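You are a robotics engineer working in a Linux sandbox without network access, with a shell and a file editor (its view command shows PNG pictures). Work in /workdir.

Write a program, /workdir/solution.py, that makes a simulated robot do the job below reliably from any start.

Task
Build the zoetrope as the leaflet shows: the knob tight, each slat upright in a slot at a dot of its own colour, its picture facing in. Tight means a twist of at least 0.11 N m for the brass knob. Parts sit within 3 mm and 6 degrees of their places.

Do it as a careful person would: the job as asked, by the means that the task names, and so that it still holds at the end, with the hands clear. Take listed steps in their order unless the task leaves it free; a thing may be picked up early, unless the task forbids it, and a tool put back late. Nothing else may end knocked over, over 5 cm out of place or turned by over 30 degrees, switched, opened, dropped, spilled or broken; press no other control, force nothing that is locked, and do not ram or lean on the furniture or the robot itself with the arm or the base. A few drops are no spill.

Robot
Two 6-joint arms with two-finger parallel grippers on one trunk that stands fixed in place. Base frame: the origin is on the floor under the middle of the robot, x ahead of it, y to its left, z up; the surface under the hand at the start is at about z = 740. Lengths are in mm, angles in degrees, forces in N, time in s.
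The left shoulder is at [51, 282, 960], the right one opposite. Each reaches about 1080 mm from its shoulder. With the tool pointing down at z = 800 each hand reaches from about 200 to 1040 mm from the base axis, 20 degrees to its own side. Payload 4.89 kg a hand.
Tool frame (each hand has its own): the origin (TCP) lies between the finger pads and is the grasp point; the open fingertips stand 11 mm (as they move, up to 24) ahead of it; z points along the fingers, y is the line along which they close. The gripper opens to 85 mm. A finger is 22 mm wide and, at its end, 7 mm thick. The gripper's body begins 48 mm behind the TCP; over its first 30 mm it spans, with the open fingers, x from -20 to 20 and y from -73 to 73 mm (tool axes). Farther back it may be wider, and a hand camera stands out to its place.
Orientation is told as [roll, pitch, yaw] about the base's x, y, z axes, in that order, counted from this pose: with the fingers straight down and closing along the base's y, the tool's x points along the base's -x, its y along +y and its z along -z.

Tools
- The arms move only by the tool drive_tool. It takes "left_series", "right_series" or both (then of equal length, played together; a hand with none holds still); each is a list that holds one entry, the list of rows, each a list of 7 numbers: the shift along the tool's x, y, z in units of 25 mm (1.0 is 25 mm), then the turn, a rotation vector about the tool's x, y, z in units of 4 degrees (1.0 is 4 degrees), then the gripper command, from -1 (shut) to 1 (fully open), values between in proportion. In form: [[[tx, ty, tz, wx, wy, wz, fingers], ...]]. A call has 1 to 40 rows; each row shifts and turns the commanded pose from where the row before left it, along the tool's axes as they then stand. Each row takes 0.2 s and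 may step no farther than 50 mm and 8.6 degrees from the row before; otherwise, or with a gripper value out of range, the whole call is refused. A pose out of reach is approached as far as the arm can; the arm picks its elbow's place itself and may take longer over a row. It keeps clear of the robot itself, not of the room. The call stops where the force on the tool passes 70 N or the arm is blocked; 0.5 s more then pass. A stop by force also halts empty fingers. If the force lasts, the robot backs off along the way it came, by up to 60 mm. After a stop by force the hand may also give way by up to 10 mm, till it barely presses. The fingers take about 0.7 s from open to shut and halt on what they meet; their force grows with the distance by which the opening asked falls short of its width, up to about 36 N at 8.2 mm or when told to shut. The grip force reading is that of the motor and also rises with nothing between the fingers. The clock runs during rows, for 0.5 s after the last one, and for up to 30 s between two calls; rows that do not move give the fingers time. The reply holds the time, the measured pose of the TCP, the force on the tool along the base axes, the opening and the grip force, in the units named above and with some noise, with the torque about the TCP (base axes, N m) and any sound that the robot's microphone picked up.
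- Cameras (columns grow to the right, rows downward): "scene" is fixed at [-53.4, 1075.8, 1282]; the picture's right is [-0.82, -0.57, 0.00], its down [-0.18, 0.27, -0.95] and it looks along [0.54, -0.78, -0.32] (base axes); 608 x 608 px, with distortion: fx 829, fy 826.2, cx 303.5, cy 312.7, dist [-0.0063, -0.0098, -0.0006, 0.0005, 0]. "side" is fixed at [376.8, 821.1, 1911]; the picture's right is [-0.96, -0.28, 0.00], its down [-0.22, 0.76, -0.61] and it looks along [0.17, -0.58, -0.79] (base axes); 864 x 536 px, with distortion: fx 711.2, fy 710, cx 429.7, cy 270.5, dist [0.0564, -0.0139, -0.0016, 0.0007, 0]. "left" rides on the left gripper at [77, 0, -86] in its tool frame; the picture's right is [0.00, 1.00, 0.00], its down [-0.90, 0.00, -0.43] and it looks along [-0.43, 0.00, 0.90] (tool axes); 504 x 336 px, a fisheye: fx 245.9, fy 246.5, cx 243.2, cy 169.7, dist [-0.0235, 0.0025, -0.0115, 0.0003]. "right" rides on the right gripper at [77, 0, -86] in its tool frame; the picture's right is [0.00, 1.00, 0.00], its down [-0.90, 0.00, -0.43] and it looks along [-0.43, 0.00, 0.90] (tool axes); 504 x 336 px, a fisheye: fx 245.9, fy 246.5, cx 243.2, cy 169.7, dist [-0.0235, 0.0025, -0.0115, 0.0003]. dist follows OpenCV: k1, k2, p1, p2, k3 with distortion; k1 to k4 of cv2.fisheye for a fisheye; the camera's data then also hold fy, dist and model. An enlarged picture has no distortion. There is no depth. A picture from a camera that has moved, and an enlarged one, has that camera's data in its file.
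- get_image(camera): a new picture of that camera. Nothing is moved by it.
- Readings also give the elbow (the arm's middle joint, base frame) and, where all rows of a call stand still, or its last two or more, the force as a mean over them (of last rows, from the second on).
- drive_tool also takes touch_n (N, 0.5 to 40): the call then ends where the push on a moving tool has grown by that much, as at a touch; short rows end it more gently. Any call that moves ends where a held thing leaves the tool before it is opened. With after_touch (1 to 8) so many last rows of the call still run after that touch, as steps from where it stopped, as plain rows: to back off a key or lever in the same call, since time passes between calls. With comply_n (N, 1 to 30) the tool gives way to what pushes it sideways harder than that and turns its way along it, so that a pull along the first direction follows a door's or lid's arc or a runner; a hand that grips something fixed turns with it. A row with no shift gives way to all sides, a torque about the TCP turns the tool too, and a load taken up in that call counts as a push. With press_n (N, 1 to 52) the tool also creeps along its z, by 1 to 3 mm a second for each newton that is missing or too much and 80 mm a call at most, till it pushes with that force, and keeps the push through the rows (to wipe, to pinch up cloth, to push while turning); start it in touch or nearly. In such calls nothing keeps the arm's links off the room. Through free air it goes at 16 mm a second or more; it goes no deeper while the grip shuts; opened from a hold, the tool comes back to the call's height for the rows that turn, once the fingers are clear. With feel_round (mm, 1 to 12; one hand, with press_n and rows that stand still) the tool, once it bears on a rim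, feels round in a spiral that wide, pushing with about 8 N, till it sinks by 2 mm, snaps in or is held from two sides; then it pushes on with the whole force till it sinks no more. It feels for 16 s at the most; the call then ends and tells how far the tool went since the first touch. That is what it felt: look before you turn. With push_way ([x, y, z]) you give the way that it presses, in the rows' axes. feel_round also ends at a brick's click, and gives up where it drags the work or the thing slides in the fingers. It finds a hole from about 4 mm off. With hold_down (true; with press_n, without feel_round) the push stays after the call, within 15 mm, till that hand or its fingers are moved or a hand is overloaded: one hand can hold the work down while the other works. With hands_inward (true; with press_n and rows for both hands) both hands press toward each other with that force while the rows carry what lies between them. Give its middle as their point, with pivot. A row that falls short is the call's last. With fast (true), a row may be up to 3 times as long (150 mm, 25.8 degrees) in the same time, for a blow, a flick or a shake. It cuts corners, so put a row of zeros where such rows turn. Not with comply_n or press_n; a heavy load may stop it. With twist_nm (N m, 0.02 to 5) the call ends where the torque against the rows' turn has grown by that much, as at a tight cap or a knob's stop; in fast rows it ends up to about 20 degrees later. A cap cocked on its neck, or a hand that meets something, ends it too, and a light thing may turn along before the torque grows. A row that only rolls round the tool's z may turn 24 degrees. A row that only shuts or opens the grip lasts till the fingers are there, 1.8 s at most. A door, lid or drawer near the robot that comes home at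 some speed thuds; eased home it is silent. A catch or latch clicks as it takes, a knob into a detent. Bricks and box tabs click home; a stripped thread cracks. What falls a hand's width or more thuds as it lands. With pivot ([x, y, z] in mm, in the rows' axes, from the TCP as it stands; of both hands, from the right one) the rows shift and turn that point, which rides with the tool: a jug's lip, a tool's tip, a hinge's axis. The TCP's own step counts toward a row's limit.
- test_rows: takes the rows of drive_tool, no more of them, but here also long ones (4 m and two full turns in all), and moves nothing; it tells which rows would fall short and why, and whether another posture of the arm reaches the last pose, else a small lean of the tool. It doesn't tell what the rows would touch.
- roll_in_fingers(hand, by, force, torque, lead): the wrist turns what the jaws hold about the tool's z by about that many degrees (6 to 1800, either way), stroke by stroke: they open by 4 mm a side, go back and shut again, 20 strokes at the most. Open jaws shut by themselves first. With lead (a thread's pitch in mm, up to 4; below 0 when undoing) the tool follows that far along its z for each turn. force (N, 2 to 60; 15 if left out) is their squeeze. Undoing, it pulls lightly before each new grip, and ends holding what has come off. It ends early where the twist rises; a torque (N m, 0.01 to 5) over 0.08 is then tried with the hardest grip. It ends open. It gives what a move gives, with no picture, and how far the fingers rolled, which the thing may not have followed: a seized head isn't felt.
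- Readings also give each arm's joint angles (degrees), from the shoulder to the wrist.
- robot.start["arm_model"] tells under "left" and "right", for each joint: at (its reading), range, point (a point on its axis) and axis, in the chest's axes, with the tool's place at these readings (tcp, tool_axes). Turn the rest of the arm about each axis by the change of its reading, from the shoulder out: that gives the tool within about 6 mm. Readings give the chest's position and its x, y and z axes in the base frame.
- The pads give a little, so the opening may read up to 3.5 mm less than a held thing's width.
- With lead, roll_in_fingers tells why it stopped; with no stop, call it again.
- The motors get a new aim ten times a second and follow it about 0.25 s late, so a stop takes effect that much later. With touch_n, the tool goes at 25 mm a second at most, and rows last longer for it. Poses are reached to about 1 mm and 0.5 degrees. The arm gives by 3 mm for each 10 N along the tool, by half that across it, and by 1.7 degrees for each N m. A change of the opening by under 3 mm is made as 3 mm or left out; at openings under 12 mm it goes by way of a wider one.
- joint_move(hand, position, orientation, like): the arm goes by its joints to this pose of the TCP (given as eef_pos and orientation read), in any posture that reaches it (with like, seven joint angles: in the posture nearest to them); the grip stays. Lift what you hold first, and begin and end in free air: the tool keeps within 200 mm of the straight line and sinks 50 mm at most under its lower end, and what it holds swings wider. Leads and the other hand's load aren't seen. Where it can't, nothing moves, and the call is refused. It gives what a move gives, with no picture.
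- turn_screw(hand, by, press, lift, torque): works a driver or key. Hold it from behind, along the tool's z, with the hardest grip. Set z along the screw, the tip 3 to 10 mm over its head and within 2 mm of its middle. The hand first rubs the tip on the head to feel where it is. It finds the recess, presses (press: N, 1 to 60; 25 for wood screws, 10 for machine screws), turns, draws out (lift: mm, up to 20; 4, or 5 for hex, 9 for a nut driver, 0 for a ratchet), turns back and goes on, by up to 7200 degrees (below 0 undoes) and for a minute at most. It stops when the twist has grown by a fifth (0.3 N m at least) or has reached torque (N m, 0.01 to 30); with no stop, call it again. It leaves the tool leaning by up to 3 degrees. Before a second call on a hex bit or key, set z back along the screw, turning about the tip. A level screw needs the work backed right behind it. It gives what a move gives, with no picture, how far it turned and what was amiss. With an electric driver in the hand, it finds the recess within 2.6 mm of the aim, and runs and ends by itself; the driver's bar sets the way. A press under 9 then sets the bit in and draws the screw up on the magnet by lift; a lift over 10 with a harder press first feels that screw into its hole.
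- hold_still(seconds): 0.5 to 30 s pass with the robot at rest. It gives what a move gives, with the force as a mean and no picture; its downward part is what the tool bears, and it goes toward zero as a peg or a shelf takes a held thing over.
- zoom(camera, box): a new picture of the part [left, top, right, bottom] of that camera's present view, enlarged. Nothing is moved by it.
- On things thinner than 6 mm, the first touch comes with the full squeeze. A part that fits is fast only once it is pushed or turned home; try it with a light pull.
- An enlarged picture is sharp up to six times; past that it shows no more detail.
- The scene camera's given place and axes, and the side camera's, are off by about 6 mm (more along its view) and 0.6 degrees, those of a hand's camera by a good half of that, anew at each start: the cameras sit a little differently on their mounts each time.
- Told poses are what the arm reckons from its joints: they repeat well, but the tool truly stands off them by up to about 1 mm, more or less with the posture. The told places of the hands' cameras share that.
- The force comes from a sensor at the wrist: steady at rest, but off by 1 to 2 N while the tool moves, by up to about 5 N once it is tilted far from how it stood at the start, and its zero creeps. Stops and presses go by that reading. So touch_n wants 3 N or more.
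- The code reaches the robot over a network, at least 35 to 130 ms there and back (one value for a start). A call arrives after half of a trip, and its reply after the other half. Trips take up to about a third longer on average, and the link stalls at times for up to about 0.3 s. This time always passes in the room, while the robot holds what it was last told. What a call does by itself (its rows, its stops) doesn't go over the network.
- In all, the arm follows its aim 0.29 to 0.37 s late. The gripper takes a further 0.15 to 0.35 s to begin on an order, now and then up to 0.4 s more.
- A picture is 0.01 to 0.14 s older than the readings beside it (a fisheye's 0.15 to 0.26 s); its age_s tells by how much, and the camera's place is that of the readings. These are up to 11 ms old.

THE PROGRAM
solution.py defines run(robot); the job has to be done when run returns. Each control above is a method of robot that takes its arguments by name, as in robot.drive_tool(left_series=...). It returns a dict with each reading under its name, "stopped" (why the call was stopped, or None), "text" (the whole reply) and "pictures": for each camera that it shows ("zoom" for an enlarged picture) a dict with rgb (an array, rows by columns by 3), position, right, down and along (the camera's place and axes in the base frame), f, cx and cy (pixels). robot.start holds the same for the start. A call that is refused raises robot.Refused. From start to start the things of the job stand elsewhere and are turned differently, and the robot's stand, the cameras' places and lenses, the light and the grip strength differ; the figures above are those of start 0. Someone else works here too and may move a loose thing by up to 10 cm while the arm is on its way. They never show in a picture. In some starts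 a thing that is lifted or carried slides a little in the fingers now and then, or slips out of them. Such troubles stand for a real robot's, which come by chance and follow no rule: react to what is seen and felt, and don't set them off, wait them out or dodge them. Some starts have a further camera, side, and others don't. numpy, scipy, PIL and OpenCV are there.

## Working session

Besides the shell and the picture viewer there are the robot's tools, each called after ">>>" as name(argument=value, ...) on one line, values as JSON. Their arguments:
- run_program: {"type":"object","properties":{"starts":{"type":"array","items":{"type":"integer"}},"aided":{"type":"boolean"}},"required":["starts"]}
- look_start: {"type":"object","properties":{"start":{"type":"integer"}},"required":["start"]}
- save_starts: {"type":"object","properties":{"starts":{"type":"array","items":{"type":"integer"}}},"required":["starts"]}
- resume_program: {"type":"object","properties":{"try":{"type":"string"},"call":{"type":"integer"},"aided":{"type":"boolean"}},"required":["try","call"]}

Start 0 reads:
time: 0.0
left_eef_pos: [635.4, 249.8, 1007.6]
left_orientation: [0.0, 0.0, 0.0]
left_force: [0.0, 0.0, 0.0]
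left_wrist_torque: [0.0, 0.0, 0.0]
left_finger_gap: 85.1
left_grasp_force: 0.0
left_joint angles: [3.6, 15.3, 0.0, 92.6, 107.9, 90.0, 3.5]
left_elbow: [170.7, 405.9, 1370.1]
right_eef_pos: [568.3, -350.1, 1081.2]
right_orientation: [0.0, 0.0, 0.0]
right_force: [0.0, 0.0, 0.0]
right_wrist_torque: [0.0, 0.0, 0.0]
right_finger_gap: 85.1
right_grasp_force: 0.0
right_joint angles: [-7.3, 1.1, 0.0, 98.0, 99.1, 90.0, -7.3]
right_elbow: [69.0, -414.2, 1385.0]
chest position: [0.0, 0.0, 960.0]
chest axes: [[1.0, 0.0004, 0.0], [-0.0004, 1.0, 0.0], [0.0, 0.0, 1.0]]
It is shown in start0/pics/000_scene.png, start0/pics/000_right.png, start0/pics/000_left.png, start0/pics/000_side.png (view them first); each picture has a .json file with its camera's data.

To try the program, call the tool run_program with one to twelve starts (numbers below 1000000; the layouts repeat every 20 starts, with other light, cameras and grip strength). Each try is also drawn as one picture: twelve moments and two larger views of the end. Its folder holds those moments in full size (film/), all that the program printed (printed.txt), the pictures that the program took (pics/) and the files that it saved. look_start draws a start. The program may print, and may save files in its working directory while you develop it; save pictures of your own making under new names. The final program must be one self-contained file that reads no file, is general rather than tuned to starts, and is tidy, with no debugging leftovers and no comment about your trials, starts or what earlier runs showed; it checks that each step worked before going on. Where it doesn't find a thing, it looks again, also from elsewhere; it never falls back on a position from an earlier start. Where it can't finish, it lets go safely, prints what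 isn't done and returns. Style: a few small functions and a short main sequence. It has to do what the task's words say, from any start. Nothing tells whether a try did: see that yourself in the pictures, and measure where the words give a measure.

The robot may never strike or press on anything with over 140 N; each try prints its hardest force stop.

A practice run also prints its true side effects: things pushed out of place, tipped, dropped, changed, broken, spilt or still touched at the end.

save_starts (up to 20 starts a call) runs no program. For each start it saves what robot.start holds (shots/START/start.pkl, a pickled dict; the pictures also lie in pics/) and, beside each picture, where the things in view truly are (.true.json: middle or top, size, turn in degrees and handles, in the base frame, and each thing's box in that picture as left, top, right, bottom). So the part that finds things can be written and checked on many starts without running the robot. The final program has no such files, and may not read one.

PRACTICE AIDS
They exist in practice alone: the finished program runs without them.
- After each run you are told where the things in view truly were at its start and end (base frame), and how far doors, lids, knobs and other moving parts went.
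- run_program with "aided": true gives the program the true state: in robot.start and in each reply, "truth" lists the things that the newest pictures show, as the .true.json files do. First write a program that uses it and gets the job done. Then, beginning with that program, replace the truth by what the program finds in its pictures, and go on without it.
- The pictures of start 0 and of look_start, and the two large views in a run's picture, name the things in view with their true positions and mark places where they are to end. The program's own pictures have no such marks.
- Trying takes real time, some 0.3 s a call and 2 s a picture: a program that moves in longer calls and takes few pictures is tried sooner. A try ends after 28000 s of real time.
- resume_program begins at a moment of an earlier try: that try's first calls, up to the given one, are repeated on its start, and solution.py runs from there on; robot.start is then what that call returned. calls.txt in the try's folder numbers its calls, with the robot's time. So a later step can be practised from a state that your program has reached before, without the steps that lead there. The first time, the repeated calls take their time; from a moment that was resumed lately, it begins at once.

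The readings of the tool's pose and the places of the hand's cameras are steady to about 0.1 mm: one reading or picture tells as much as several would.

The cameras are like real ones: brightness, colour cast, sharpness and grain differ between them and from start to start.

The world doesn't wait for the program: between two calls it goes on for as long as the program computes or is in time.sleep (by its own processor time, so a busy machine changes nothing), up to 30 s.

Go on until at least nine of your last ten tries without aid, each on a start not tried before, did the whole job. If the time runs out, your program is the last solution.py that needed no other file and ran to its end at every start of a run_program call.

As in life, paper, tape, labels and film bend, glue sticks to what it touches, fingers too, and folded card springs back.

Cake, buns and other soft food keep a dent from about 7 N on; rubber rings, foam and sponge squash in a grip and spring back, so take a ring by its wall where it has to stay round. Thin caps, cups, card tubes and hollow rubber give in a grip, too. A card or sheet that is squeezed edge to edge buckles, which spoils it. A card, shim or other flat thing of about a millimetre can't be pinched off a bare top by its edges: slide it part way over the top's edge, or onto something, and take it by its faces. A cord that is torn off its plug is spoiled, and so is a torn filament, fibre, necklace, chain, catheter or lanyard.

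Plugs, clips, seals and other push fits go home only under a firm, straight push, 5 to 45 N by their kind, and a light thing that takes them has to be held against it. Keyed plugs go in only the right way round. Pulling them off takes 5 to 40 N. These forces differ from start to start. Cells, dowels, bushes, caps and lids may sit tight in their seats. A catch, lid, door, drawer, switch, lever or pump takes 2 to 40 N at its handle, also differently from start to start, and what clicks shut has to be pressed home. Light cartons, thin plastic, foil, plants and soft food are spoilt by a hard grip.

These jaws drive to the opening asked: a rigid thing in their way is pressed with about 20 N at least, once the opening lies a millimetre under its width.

```bash
cd /workdir; ls -laR . | head -50; cat start0/pics/*.json; nproc; python3 -c "import cv2,scipy,numpy,sys;print(cv2.__version__,scipy.__version__,numpy.__version__,sys.version)"
```

```text
.:
total 16
drwxr-xr-x  4 agent agent 4096 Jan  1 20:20 .
drwxr-xr-x 22 root  root  4096 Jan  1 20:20 ..
drwxr-xr-x  2 agent agent 4096 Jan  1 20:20 pics
drwxr-xr-x  3 agent agent 4096 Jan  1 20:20 start0

./pics:
total 8
drwxr-xr-x 2 agent agent 4096 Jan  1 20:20 .
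drwxr-xr-x 4 agent agent 4096 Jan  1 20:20 ..

./start0:
total 12
drwxr-xr-x 3 agent agent 4096 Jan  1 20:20 .
drwxr-xr-x 4 agent agent 4096 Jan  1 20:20 ..
drwxr-xr-x 2 agent agent 4096 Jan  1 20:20 pics

./start0/pics:
total 1688
drwxr-xr-x 2 agent agent   4096 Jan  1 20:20 .
drwxr-xr-x 3 agent agent   4096 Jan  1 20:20 ..
-rw-r--r-- 1 agent agent    270 Jan  1  1970 000_left.json
-rw-r--r-- 1 agent agent 224582 Jan  1  1970 000_left.png
-rw-r--r-- 1 agent agent    272 Jan  1  1970 000_right.json
-rw-r--r-- 1 agent agent 226002 Jan  1  1970 000_right.png
-rw-r--r-- 1 agent agent    277 Jan  1  1970 000_scene.json
-rw-r--r-- 1 agent agent 527533 Jan  1  1970 000_scene.png
-rw-r--r-- 1 agent agent    274 Jan  1  1970 000_side.json
-rw-r--r-- 1 agent agent 718638 Jan  1  1970 000_side.png
{"position": [559.3, 250.9, 1092.9], "right": [0.0012, 1.0, 0.0012], "down": [0.9026, -0.0016, 0.4304], "along": [0.4304, 0.0006, -0.9026], "f": 245.9, "cx": 243.2, "cy": 169.7, "fy": 246.5, "dist": [-0.0235, 0.0025, -0.0115, 0.0003], "model": "fisheye", "age_s": 0.194}{"position": [491.1, -350.3, 1168.0], "right": [-0.0009, 1.0, -0.0002], "down": [0.9025, 0.0009, 0.4305], "along": [0.4305, 0.0002, -0.9025], "f": 245.9, "cx": 243.2, "cy": 169.7, "fy": 246.5, "dist": [-0.0235, 0.0025, -0.0115, 0.0003], "model": "fisheye", "age_s": 0.178}{"position": [-53.4, 1075.8, 1282.0], "right": [-0.8244, -0.5659, 0.0], "down": [-0.1826, 0.266, -0.9465], "along": [0.5357, -0.7804, -0.3226], "f": 829.0, "cx": 303.5, "cy": 312.7, "fy": 826.2, "dist": [-0.0063, -0.0098, -0.0006, 0.0005, 0], "model": "radial", "age_s": 0.051}{"position": [376.8, 821.1, 1911.0], "right": [-0.9598, -0.2808, 0.0], "down": [-0.2227, 0.7613, -0.609], "along": [0.171, -0.5845, -0.7932], "f": 711.2, "cx": 429.7, "cy": 270.5, "fy":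 710.0, "dist": [0.0564, -0.0139, -0.0016, 0.0007, 0], "model": "radial", "age_s": 0.064}2
4.12.0 1.16.1 2.3.5 3.13.15 (main, Aug  5 2026, 12:25:43) [GCC 15.3.0]
```

View /workdir/start0/pics/000_scene.png

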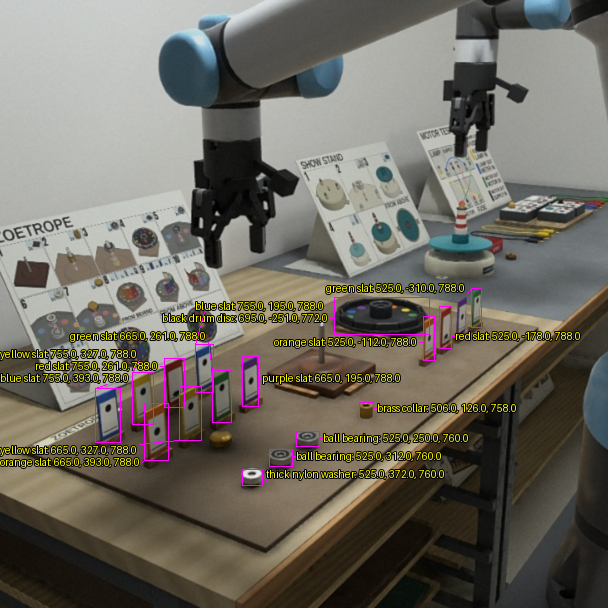

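View /workdir/start0/pics/000_side.png

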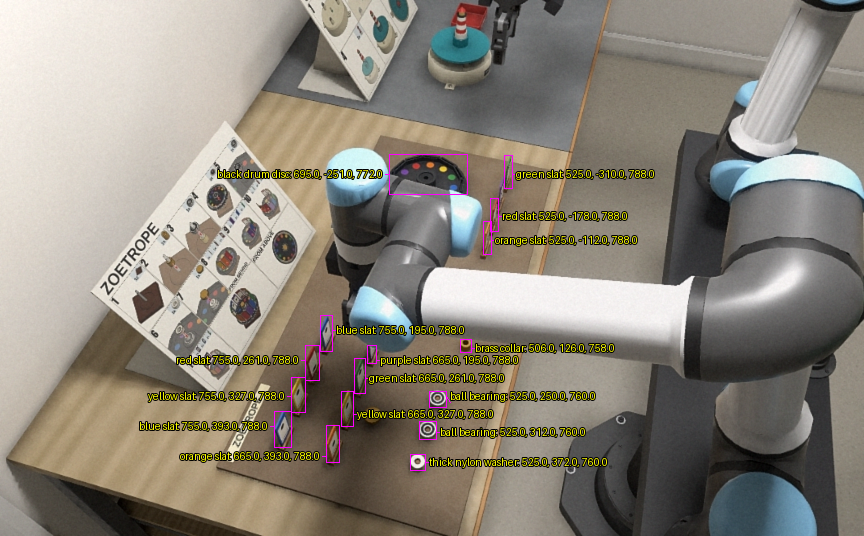

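View /workdir/start0/pics/000_left.png

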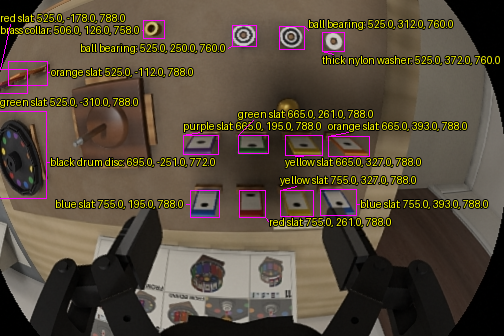

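View /workdir/start0/pics/000_right.png

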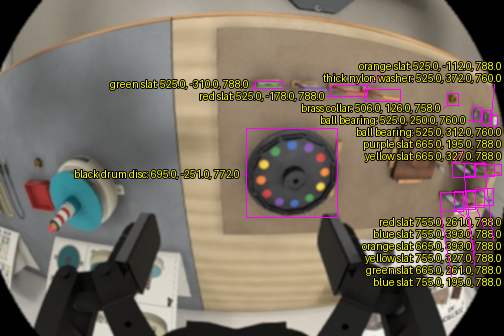

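>>> save_starts(starts=[0,1,2,3,4,5,6,7,8,9,10,11,12,13,14,15,16,17,18,19])

```text
shots/0: start.pkl, pics/000_scene.true.json, pics/000_right.true.json, pics/000_left.true.json, pics/000_side.true.json
shots/1: start.pkl, pics/000_scene.true.json, pics/000_right.true.json, pics/000_left.true.json, pics/000_side.true.json
shots/2: start.pkl, pics/000_scene.true.json, pics/000_right.true.json, pics/000_left.true.json, pics/000_side.true.json
shots/3: start.pkl, pics/000_scene.true.json, pics/000_right.true.json, pics/000_left.true.json, pics/000_side.true.json
shots/4: start.pkl, pics/000_scene.true.json, pics/000_right.true.json, pics/000_left.true.json, pics/000_side.true.json
shots/5: start.pkl, pics/000_scene.true.json, pics/000_right.true.json, pics/000_left.true.json, pics/000_side.true.json
shots/6: start.pkl, pics/000_scene.true.json, pics/000_right.true.json, pics/000_left.true.json, pics/000_side.true.json
shots/7: start.pkl, pics/000_scene.true.json, pics/000_right.true.json, pics/000_left.true.json, pics/000_side.true.json
shots/8: start.pkl, pics/000_scene.true.json, pics/000_right.true.json, pics/000_left.true.json, pics/000_side.true.json
shots/9: start.pkl, pics/000_scene.true.json, pics/000_right.true.json, pics/000_left.true.json, pics/000_side.true.json
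shots/10: start.pkl, pics/000_scene.true.json, pics/000_right.true.json, pics/000_left.true.json, pics/000_side.true.json
shots/11: start.pkl, pics/000_scene.true.json, pics/000_right.true.json, pics/000_left.true.json, pics/000_side.true.json
shots/12: start.pkl, pics/000_scene.true.json, pics/000_right.true.json, pics/000_left.true.json, pics/000_side.true.json
shots/13: start.pkl, pics/000_scene.true.json, pics/000_right.true.json, pics/000_left.true.json, pics/000_side.true.json
shots/14: start.pkl, pics/000_scene.true.json, pics/000_right.true.json, pics/000_left.true.json, pics/000_side.true.json
shots/15: start.pkl, pics/000_scene.true.json, pics/000_right.true.json, pics/000_left.true.json, pics/000_side.true.json
shots/16: start.pkl, pics/000_scene.true.json, pics/000_right.true.json, pics/000_left.true.json, pics/000_side.true.json
shots/17: start.pkl, pics/000_scene.true.json, pics/000_right.true.json, pics/000_left.true.json, pics/000_side.true.json
shots/18: start.pkl, pics/000_scene.true.json, pics/000_right.true.json, pics/000_left.true.json, pics/000_side.true.json
shots/19: start.pkl, pics/000_scene.true.json, pics/000_right.true.json, pics/000_left.true.json, pics/000_side.true.json
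```

```bash
cd /workdir; ls shots shots/0 shots/0/* pics | head -80; cat shots/0/pics/*scene*.true.json | head -100
```

```text
shots/0/start.pkl

pics:

shots:
0
1
10
11
12
13
14
15
16
17
18
19
2
3
4
5
6
7
8
9

shots/0:
pics
start.pkl

shots/0/pics:
000_left.json
000_left.png
000_left.true.json
000_right.json
000_right.png
000_right.true.json
000_scene.json
000_scene.png
000_scene.true.json
000_side.json
000_side.png
000_side.true.json
{"time_s": 0.0, "things": [{"name": "brass collar", "centre": [506.0, 126.0, 758.0], "size": [20.0, 19.0, 18.0], "yaw": 78.0, "tilt": 0, "foot_top_z": [749.0, 767.0], "box": [359, 402, 373, 419]}, {"name": "ball bearing", "centre": [525.0, 250.0, 760.0], "size": [30.0, 30.0, 9.0], "yaw": -90.0, "tilt": 0, "foot_top_z": [756.0, 765.0], "box": [296, 431, 319, 446]}, {"name": "ball bearing", "centre": [525.0, 312.0, 760.0], "size": [30.0, 30.0, 9.0], "yaw": -90.0, "tilt": 0, "foot_top_z": [756.0, 765.0], "box": [269, 449, 292, 466]}, {"name": "thick nylon washer", "centre": [525.0, 372.0, 760.0], "size": [24.0, 23.0, 9.0], "yaw": -90.0, "tilt": 0, "foot_top_z": [756.0, 765.0], "box": [242, 469, 262, 485]}, {"name": "black drum disc", "centre": [695.0, -251.0, 772.0], "size": [182.0, 182.0, 30.0], "yaw": 38.0, "tilt": 0, "foot_top_z": [757.0, 787.0], "box": [334, 297, 429, 334]}, {"name": "red slat", "centre": [755.0, 261.0, 788.0], "size": [34.0, 3.0, 78.0], "yaw": -90.0, "tilt": 0, "foot_top_z": [749.0, 827.0], "box": [164, 358, 184, 407]}, {"name": "orange slat", "centre": [525.0, -112.0, 788.0], "size": [34.0, 3.0, 78.0], "yaw": -90.0, "tilt": 0, "foot_top_z": [749.0, 827.0], "box": [423, 316, 434, 360]}, {"name": "yellow slat", "centre": [665.0, 327.0, 788.0], "size": [34.0, 3.0, 78.0], "yaw": -90.0, "tilt": 0, "foot_top_z": [749.0, 827.0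], "box": [179, 386, 201, 440]}, {"name": "green slat", "centre": [525.0, -310.0, 788.0], "size": [34.0, 3.0, 78.0], "yaw": -90.0, "tilt": 0, "foot_top_z": [749.0, 827.0], "box": [471, 288, 481, 327]}, {"name": "blue slat", "centre": [755.0, 393.0, 788.0], "size": [34.0, 3.0, 78.0], "yaw": -90.0, "tilt": 0, "foot_top_z": [749.0, 827.0], "box": [95, 388, 120, 442]}, {"name": "purple slat", "centre": [665.0, 195.0, 788.0], "size": [34.0, 3.0, 78.0], "yaw": -90.0, "tilt": 0, "foot_top_z": [749.0, 827.0], "box": [242, 356, 258, 406]}, {"name": "red slat", "centre": [525.0, -178.0, 788.0], "size": [34.0, 3.0, 78.0], "yaw": -90.0, "tilt": 0, "foot_top_z": [749.0, 827.0], "box": [439, 306, 451, 348]}, {"name": "orange slat", "centre": [665.0, 393.0, 788.0], "size": [34.0, 3.0, 78.0], "yaw": -90.0, "tilt": 0, "foot_top_z": [749.0, 827.0], "box": [144, 403, 168, 460]}, {"name": "yellow slat", "centre": [755.0, 327.0, 788.0], "size": [34.0, 3.0, 78.0], "yaw": -90.0, "tilt": 0, "foot_top_z": [749.0, 827.0], "box": [132, 372, 153, 424]}, {"name": "green slat", "centre": [665.0, 261.0, 788.0], "size": [34.0, 3.0, 78.0], "yaw": -90.0, "tilt": 0, "foot_top_z": [749.0, 827.0], "box": [212, 370, 231, 422]}, {"name": "blue slat", "centre": [755.0, 195.0, 788.0], "size": [34.0, 3.0, 78.0], "yaw": -90.0, "tilt": 0, "foot_top_z": [749.0, 827.0], "box": [195, 344, 213, 392]}]}
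```

```bash
cd /workdir; cat > /tmp/a.py <<'E'
import pickle,json,glob
s=pickle.load(open('shots/0/start.pkl','rb'))
for k,v in s.items():
    if k=='pictures':
        for c,p in v.items(): print(c,{a:(b.shape if a=='rgb' else b) for a,b in p.items()})
    else: print(k,':',v)
for i in range(20):
    seen={}
    for f in glob.glob(f'shots/{i}/pics/*.true.json'):
        for t in json.load(open(f))['things']:
            seen[(t['name'],tuple(t['centre']))]=t
    s=pickle.load(open(f'shots/{i}/start.pkl','rb'))
    print('---',i,s['left_eef_pos'],s['right_eef_pos'],s['left_orientation'],s.get('chest position'), list(s['pictures']))
    for k in sorted(seen): t=seen[k]; print('  ',t['name'],t['centre'],t['size'],t['yaw'],t['foot_top_z'],{a:b for a,b in t.items() if a not in('name','centre','size','yaw','foot_top_z','box','tilt')})
E
python3 /tmp/a.py | head -150
```

```text
stopped : None
text : time: 0.0
left_eef_pos: [635.4, 249.8, 1007.6]
left_orientation: [0.0, 0.0, 0.0]
left_force: [0.0, 0.0, 0.0]
left_wrist_torque: [0.0, 0.0, 0.0]
left_finger_gap: 85.1
left_grasp_force: 0.0
left_joint angles: [3.6, 15.3, 0.0, 92.6, 107.9, 90.0, 3.5]
left_elbow: [170.7, 405.9, 1370.1]
right_eef_pos: [568.3, -350.1, 1081.2]
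right_orientation: [0.0, 0.0, 0.0]
right_force: [0.0, 0.0, 0.0]
right_wrist_torque: [0.0, 0.0, 0.0]
right_finger_gap: 85.1
right_grasp_force: 0.0
right_joint angles: [-7.3, 1.1, 0.0, 98.0, 99.1, 90.0, -7.3]
right_elbow: [69.0, -414.2, 1385.0]
chest position: [0.0, 0.0, 960.0]
chest axes: [[1.0, 0.0004, 0.0], [-0.0004, 1.0, 0.0], [0.0, 0.0, 1.0]]
time : 0.0
left_eef_pos : [635.4, 249.8, 1007.6]
left_orientation : [0.0, 0.0, 0.0]
left_force : [0.0, 0.0, 0.0]
left_wrist_torque : [0.0, 0.0, 0.0]
left_finger_gap : 85.1
left_grasp_force : 0.0
left_joint angles : [3.6, 15.3, 0.0, 92.6, 107.9, 90.0, 3.5]
left_elbow : [170.7, 405.9, 1370.1]
right_eef_pos : [568.3, -350.1, 1081.2]
right_orientation : [0.0, 0.0, 0.0]
right_force : [0.0, 0.0, 0.0]
right_wrist_torque : [0.0, 0.0, 0.0]
right_finger_gap : 85.1
right_grasp_force : 0.0
right_joint angles : [-7.3, 1.1, 0.0, 98.0, 99.1, 90.0, -7.3]
right_elbow : [69.0, -414.2, 1385.0]
chest position : [0.0, 0.0, 960.0]
chest axes : [[1.0, 0.0004, 0.0], [-0.0004, 1.0, 0.0], [0.0, 0.0, 1.0]]
scene {'position': array([ -53.4, 1075.8, 1282. ]), 'right': array([-0.8244, -0.5659,  0.    ]), 'down': array([-0.1826,  0.266 , -0.9465]), 'along': array([ 0.5357, -0.7804, -0.3226]), 'f': 829.0, 'cx': 303.5, 'cy': 312.7, 'fy': 826.2, 'dist': array([-0.0063, -0.0098, -0.0006,  0.0005,  0.    ]), 'model': 'radial', 'age_s': 0.051, 'rgb': (608, 608, 3)}
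right {'position': array([ 491.1, -350.3, 1168. ]), 'right': array([-9.e-04,  1.e+00, -2.e-04]), 'down': array([9.025e-01, 9.000e-04, 4.305e-01]), 'along': array([ 4.305e-01,  2.000e-04, -9.025e-01]), 'f': 245.9, 'cx': 243.2, 'cy': 169.7, 'fy': 246.5, 'dist': array([-0.0235,  0.0025, -0.0115,  0.0003]), 'model': 'fisheye', 'age_s': 0.178, 'rgb': (336, 504, 3)}
left {'position': array([ 559.3,  250.9, 1092.9]), 'right': array([0.0012, 1.    , 0.0012]), 'down': array([ 0.9026, -0.0016,  0.4304]), 'along': array([ 4.304e-01,  6.000e-04, -9.026e-01]), 'f': 245.9, 'cx': 243.2, 'cy': 169.7, 'fy': 246.5, 'dist': array([-0.0235,  0.0025, -0.0115,  0.0003]), 'model': 'fisheye', 'age_s': 0.194, 'rgb': (336, 504, 3)}
side {'position': array([ 376.8,  821.1, 1911. ]), 'right': array([-0.9598, -0.2808,  0.    ]), 'down': array([-0.2227,  0.7613, -0.609 ]), 'along': array([ 0.171 , -0.5845, -0.7932]), 'f': 711.2, 'cx': 429.7, 'cy': 270.5, 'fy': 710.0, 'dist': array([ 0.0564, -0.0139, -0.0016,  0.0007,  0.    ]), 'model': 'radial', 'age_s': 0.064, 'rgb': (536, 864, 3)}
arm_model : {'left': {'at': [3.61, 15.3, 0.0, 92.6, 107.89, 90.04, 3.54], 'range': [[-170.0, 170.0], [-95.0, 112.0], [0.0, 0.0], [2.0, 164.0], [-66.0, 273.0], [-170.0, 170.0], [-175.0, 175.0]], 'point': [[60.0, 420.0, 0.0], [51.3, 282.3, 0.0], [51.3, 282.3, 0.0], [171.5, 405.9, 409.9], [543.8, 382.4, 289.5], [535.8, 255.7, 289.5], [635.6, 249.5, 189.5]], 'axis': [[0.0, 0.0, -1.0], [0.063, 0.998, 0.0], [0.0, 0.0, 0.0], [0.063, 0.998, 0.0], [-0.063, -0.998, 0.0], [0.998, -0.063, -0.0001], [0.0, -0.0007, 1.0]], 'slides': [False, False, False, False, False, False, False], 'tcp': [635.6, 249.6, 47.5], 'tool_axes': [[-1.0, 0.0013, 0.0], [0.0013, 1.0, 0.0007], [0.0, 0.0007, -1.0]]}, 'right': {'at': [-7.31, 1.08, 0.0, 97.97, 99.07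, 90.01, -7.33], 'range': [[-170.0, 170.0], [-95.0, 112.0], [0.0, 0.0], [2.0, 164.0], [-66.0, 273.0], [-170.0, 170.0], [-175.0, 175.0]], 'point': [[60.0, -420.0, 0.0], [77.6, -283.1, 0.0], [77.6, -283.1, 0.0], [68.9, -414.1, 424.9], [452.8, -463.3, 363.2], [469.0, -337.4, 363.2], [568.2, -350.1, 263.2]], 'axis': [[0.0, 0.0, 1.0], [0.1272, 0.9919, 0.0], [0.0, 0.0, 0.0], [0.1272, 0.9919, 0.0], [-0.1272, -0.9919, 0.0], [-0.9919, 0.1272, -0.0002], [0.0002, -0.0002, -1.0]], 'slides': [False, False, False, False, False, False, False], 'tcp': [568.2, -350.1, 121.2], 'tool_axes': [[-1.0, -0.0004, -0.0002], [-0.0004, 1.0, -0.0002], [0.0002, -0.0002, -1.0]]}}
--- 0 [635.4, 249.8, 1007.6] [568.3, -350.1, 1081.2] [0.0, 0.0, 0.0] [0.0, 0.0, 960.0] ['scene', 'right', 'left', 'side']
   ball bearing [525.0, 250.0, 760.0] [30.0, 30.0, 9.0] -90.0 [756.0, 765.0] {}
   ball bearing [525.0, 312.0, 760.0] [30.0, 30.0, 9.0] -90.0 [756.0, 765.0] {}
   black drum disc [695.0, -251.0, 772.0] [182.0, 182.0, 30.0] 38.0 [757.0, 787.0] {}
   blue slat [755.0, 195.0, 788.0] [34.0, 3.0, 78.0] -90.0 [749.0, 827.0] {}
   blue slat [755.0, 393.0, 788.0] [34.0, 3.0, 78.0] -90.0 [749.0, 827.0] {}
   brass collar [506.0, 126.0, 758.0] [20.0, 19.0, 18.0] 78.0 [749.0, 767.0] {}
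   green slat [525.0, -310.0, 788.0] [34.0, 3.0, 78.0] -90.0 [749.0, 827.0] {}
   green slat [665.0, 261.0, 788.0] [34.0, 3.0, 78.0] -90.0 [749.0, 827.0] {}
   orange slat [525.0, -112.0, 788.0] [34.0, 3.0, 78.0] -90.0 [749.0, 827.0] {}
   orange slat [665.0, 393.0, 788.0] [34.0, 3.0, 78.0] -90.0 [749.0, 827.0] {}
   purple slat [665.0, 195.0, 788.0] [34.0, 3.0, 78.0] -90.0 [749.0, 827.0] {}
   red slat [525.0, -178.0, 788.0] [34.0, 3.0, 78.0] -90.0 [749.0, 827.0] {}
   red slat [755.0, 261.0, 788.0] [34.0, 3.0, 78.0] -90.0 [749.0, 827.0] {}
   thick nylon washer [525.0, 372.0, 760.0] [24.0, 23.0, 9.0] -90.0 [756.0, 765.0] {}
   yellow slat [665.0, 327.0, 788.0] [34.0, 3.0, 78.0] -90.0 [749.0, 827.0] {}
   yellow slat [755.0, 327.0, 788.0] [34.0, 3.0, 78.0] -90.0 [749.0, 827.0] {}
--- 1 [639.7, 95.3, 994.1] [581.9, -363.0, 1098.4] [0.0, 0.0, 0.0] [-0.1, 0.0, 959.9] ['scene', 'right', 'left', 'side']
   ball bearing [575.0, 200.0, 760.0] [30.0, 30.0, 9.0] -90.0 [756.0, 765.0] {}
   ball bearing [575.0, 262.0, 760.0] [30.0, 30.0, 9.0] -90.0 [756.0, 765.0] {}
   black drum disc [714.0, -345.0, 770.0] [182.0, 182.0, 30.0] -92.0 [749.0, 791.0] {}
   blue slat [805.0, 145.0, 788.0] [34.0, 3.0, 78.0] -90.0 [749.0, 827.0] {}
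   blue slat [805.0, 343.0, 788.0] [34.0, 3.0, 78.0] -90.0 [749.0, 827.0] {}
   brass collar [818.0, -99.0, 758.0] [20.0, 19.0, 18.0] -159.0 [749.0, 767.0] {}
   green slat [575.0, -360.0, 788.0] [34.0, 3.0, 78.0] -90.0 [749.0, 827.0] {}
   green slat [715.0, 211.0, 788.0] [34.0, 3.0, 78.0] -90.0 [749.0, 827.0] {}
   orange slat [575.0, -162.0, 788.0] [34.0, 3.0, 78.0] -90.0 [749.0, 827.0] {}
   orange slat [715.0, 343.0, 788.0] [34.0, 3.0, 78.0] -90.0 [749.0, 827.0] {}
   purple slat [715.0, 145.0, 788.0] [34.0, 3.0, 78.0] -90.0 [749.0, 827.0] {}
   red slat [575.0, -228.0, 788.0] [34.0, 3.0, 78.0] -90.0 [749.0, 827.0] {}
   red slat [805.0, 211.0, 788.0] [34.0, 3.0, 78.0] -90.0 [749.0, 827.0] {}
   thick nylon washer [575.0, 322.0, 760.0] [24.0, 23.0, 9.0] -90.0 [756.0, 765.0] {}
   yellow slat [715.0, 277.0, 788.0] [34.0, 3.0, 78.0] -90.0 [749.0, 827.0] {}
   yellow slat [805.0, 277.0, 788.0] [34.0, 3.0, 78.0] -90.0 [749.0, 827.0] {}
--- 2 [622.3, 117.6, 1048.8] [595.7, -493.9, 1091.4] [0.0, -0.1, 0.0] [-0.1, 0.1, 959.9] ['scene', 'right', 'left', 'side']
   ball bearing [625.0, 150.0, 760.0] [30.0, 30.0, 9.0] -90.0 [756.0, 765.0] {}
   ball bearing [625.0, 212.0, 760.0] [30.0, 30.0, 9.0] -90.0 [756.0, 765.0] {}
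   black drum disc [811.0, -408.0, 769.0] [182.0, 182.0, 30.0] -37.0 [746.0, 792.0] {}
   blue slat [855.0, 95.0, 788.0] [34.0, 3.0, 78.0] -90.0 [749.0, 827.0] {}
   blue slat [855.0, 293.0, 788.0] [34.0, 3.0, 78.0] -90.0 [749.0, 827.0] {}
   brass collar [737.0, -214.0, 758.0] [20.0, 19.0, 18.0] 164.0 [749.0, 767.0] {}
   green slat [625.0, -410.0, 788.0] [34.0, 3.0, 78.0] -90.0 [749.0, 827.0] {}
   green slat [765.0, 161.0, 788.0] [34.0, 3.0, 78.0] -90.0 [749.0, 827.0] {}
   orange slat [625.0, -212.0, 788.0] [34.0, 3.0, 78.0] -90.0 [749.0, 827.0] {}
   orange slat [765.0, 293.0, 788.0] [34.0, 3.0, 78.0] -90.0 [749.0, 827.0] {}
   purple slat [765.0, 95.0, 788.0] [34.0, 3.0, 78.0] -90.0 [749.0, 827.0] {}
   red slat [625.0, -278.0, 788.0] [34.0, 3.0, 78.0] -90.0 [749.0, 827.0] {}
   red slat [855.0, 161.0, 788.0] [34.0, 3.0, 78.0] -90.0 [749.0, 827.0] {}
   thick nylon washer [625.0, 272.0, 760.0] [24.0, 23.0, 9.0] -90.0 [756.0, 765.0] {}
   yellow slat [765.0, 227.0, 788.0] [34.0, 3.0, 78.0] -90.0 [749.0, 827.0] {}
   yellow slat [855.0, 227.0, 788.0] [34.0, 3.0, 78.0] -90.0 [749.0, 827.0] {}
--- 3 [556.6, 62.9, 1089.1] [494.8, -564.6, 1017.8] [0.0, 0.2, 0.2] [0.1, 0.0, 960.1] ['scene', 'right', 'left', 'side']
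   ball bearing [525.0, 100.0, 760.0] [30.0, 30.0, 9.0] -90.0 [756.0, 765.0] {}
   ball bearing [525.0, 162.0, 760.0] [30.0, 30.0, 9.0] -90.0 [756.0, 765.0] {}
   black drum disc [688.0, -448.0, 770.0] [182.0, 182.0, 30.0] -54.0 [747.0, 793.0] {}
   blue slat [755.0, 45.0, 788.0] [34.0, 3.0, 78.0] -90.0 [749.0, 827.0] {}
   blue slat [755.0, 243.0, 788.0] [34.0, 3.0, 78.0] -90.0 [749.0, 827.0] {}
   brass collar [524.0, -208.0, 758.0] [20.0, 19.0, 18.0] 11.0 [749.0, 767.0] {}
   green slat [525.0, -460.0, 788.0] [34.0, 3.0, 78.0] -90.0 [749.0, 827.0] {}
   green slat [665.0, 111.0, 788.0] [34.0, 3.0, 78.0] -90.0 [749.0, 827.0] {}
   orange slat [525.0, -262.0, 788.0] [34.0, 3.0, 78.0] -90.0 [749.0, 827.0] {}
   orange slat [665.0, 243.0, 788.0] [34.0, 3.0, 78.0] -90.0 [749.0, 827.0] {}
   purple slat [665.0, 45.0, 788.0] [34.0, 3.0, 78.0] -90.0 [749.0, 827.0] {}
   red slat [525.0, -328.0, 788.0] [34.0, 3.0, 78.0] -90.0 [749.0, 827.0] {}
   red slat [755.0, 111.0, 788.0] [34.0, 3.0, 78.0] -90.0 [749.0, 827.0] {}
   thick nylon washer [525.0, 222.0, 760.0] [24.0, 23.0, 9.0] -90.0 [756.0, 765.0] {}
   yellow slat [665.0, 177.0, 788.0] [34.0, 3.0, 78.0] -90.0 [749.0, 827.0] {}
   yellow slat [755.0, 177.0, 788.0] [34.0, 3.0, 78.0] -90.0 [749.0, 827.0] {}
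--- 4 [559.3, 31.6, 1090.1] [441.0, -488.1, 1088.8] [0.0, 0.0, 0.0] [0.1, 0.0, 959.9] ['scene', 'right', 'left', 'side']
   ball bearing [475.0, 100.0, 760.0] [30.0, 30.0, 9.0] -90.0 [756.0, 765.0] {}
   ball bearing [475.0, 162.0, 760.0] [30.0, 30.0, 9.0] -90.0 [756.0, 765.0] {}
   black drum disc [665.0, -398.0, 772.0] [182.0, 182.0, 30.0] 60.0 [757.0, 787.0] {}
   blue slat [705.0, 45.0, 788.0] [34.0, 3.0, 78.0] -90.0 [749.0, 827.0] {}
   blue slat [705.0, 243.0, 788.0] [34.0, 3.0, 78.0] -90.0 [749.0, 827.0] {}
   brass collar [381.0, -48.0, 758.0] [20.0, 19.0, 18.0] 112.0 [749.0, 767.0] {}
   green slat [475.0, -460.0, 788.0] [34.0, 3.0, 78.0] -90.0 [749.0, 827.0] {}
   green slat [615.0, 111.0, 788.0] [34.0, 3.0, 78.0] -90.0 [749.0, 827.0] {}
   orange slat [475.0, -262.0, 788.0] [34.0, 3.0, 78.0] -90.0 [749.0, 827.0] {}
   orange slat [615.0, 243.0, 788.0] [34.0, 3.0, 78.0] -90.0 [749.0, 827.0] {}
   purple slat [615.0, 45.0, 788.0] [34.0, 3.0, 78.0] -90.0 [749.0, 827.0] {}
   red slat [475.0, -328.0, 788.0] [34.0, 3.0, 78.0] -90.0 [749.0, 827.0] {}
   red slat [705.0, 111.0, 788.0] [34.0, 3.0, 78.0] -90.0 [749.0, 827.0] {}
   thick nylon washer [475.0, 222.0, 760.0] [24.0, 23.0, 9.0] -90.0 [756.0, 765.0] {}
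   yellow slat [615.0, 177.0, 788.0] [34.0, 3.0, 78.0] -90.0 [749.0, 827.0] {}
   yellow slat [705.0, 177.0, 788.0] [34.0, 3.0, 78.0] -90.0 [749.0, 827.0] {}
--- 5 [682.3, 220.3, 1013.1] [644.0, -277.7, 1084.6] [-0.1, 0.0, 0.0] [-0.1, -0.2, 960.2] ['scene', 'right', 'left', 'side']
   ball bearing [675.0, 200.0, 760.0] [30.0, 30.0, 9.0] -90.0 [756.0, 765.0] {}
   ball bearing [675.0, 262.0, 760.0] [30.0, 30.0, 9.0] -90.0 [756.0, 765.0] {}
   black drum disc [792.0, -190.0, 771.0] [182.0, 182.0, 30.0] 180.0 [749.0, 792.0] {}
   blue slat [905.0, 145.0, 788.0] [34.0, 3.0, 78.0] -90.0 [749.0, 827.0] {}
   blue slat [905.0, 343.0, 788.0] [34.0, 3.0, 78.0] -90.0 [749.0, 827.0] {}
   brass collar [656.0, 74.0, 758.0] [20.0, 19.0, 18.0] 175.0 [749.0, 767.0] {}
   green slat [675.0, -360.0, 788.0] [34.0, 3.0, 78.0] -90.0 [749.0, 827.0] {}
   green slat [815.0, 211.0, 788.0] [34.0, 3.0, 78.0] -90.0 [749.0, 827.0] {}
   orange slat [675.0, -162.0, 788.0] [34.0, 3.0, 78.0] -90.0 [749.0, 827.0] {}
   orange slat [815.0, 343.0, 788.0] [34.0, 3.0, 78.0] -90.0 [749.0, 827.0] {}
   purple slat [815.0, 145.0, 788.0] [34.0, 3.0, 78.0] -90.0 [749.0, 827.0] {}
   red slat [675.0, -228.0, 788.0] [34.0, 3.0, 78.0] -90.0 [749.0, 827.0] {}
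   red slat [905.0, 211.0, 788.0] [34.0, 3.0, 78.0] -90.0 [749.0, 827.0] {}
   thick nylon washer [675.0, 322.0, 760.0] [24.0, 23.0, 9.0] -90.0 [756.0, 765.0] {}
   yellow slat [815.0, 277.0, 788.0] [34.0, 3.0, 78.0] -90.0 [749.0, 827.0] {}
   yellow slat [905.0, 277.0, 788.0] [34.0, 3.0, 78.0] -90.0 [749.0, 827.0] {}
--- 6 [599.9, 171.6, 1068.2] [634.9, -405.4, 1056.2] [0.0, 0.0, 0.1] [-0.0, 0.1, 960.3] ['scene', 'right', 'left', 'side']
   ball bearing [575.0, 200.0, 760.0] [30.0, 30.0, 9.0] -90.0 [756.0, 765.0] {}
   ball bearing [575.0, 262.0, 760.0] [30.0, 30.0, 9.0] -90.0 [756.0, 765.0] {}
   black drum disc [721.0, -372.0, 768.0] [182.0, 182.0, 30.0] 67.0 [746.0, 791.0] {}Traceback (most recent call last):
  File "/tmp/a.py", line 14, in <module>
    for k in sorted(seen): t=seen[k]; print('  ',t['name'],t['centre'],t['size'],t['yaw'],t['foot_top_z'],{a:b for a,b in t.items() if a not in('name','centre','size','yaw','foot_top_z','box','tilt')})
                                      ~~~~~^^^^^^^^^^^^^^^^^^^^^^^^^^^^^^^^^^^^^^^^^^^^^^^^^^^^^^^^^^^^^^^^^^^^^^^^^^^^^^^^^^^^^^^^^^^^^^^^^^^^^^^^^^^^^^^^^^^^^^^^^^^^^^^^^^^^^^^^^^^^^^^^^^^^^^^^^^^^^^
BrokenPipeError: [Errno 32] Broken pipe
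```

```bash
cd /workdir; cat > /tmp/m.py <<'E'
import cv2,numpy as np,sys
ims=[cv2.resize(cv2.imread(f'shots/{i}/pics/000_scene.png'),(480,480)) for i in range(20)]
for k in range(2):
    a=ims[k*10:k*10+10]+[np.zeros_like(ims[0])]*2
    cv2.imwrite(f'pics/scenes{k}.png',np.vstack([np.hstack(a[j*4:j*4+4]) for j in range(3)]))
E
python3 /tmp/m.py
```

```text
(no output)
```

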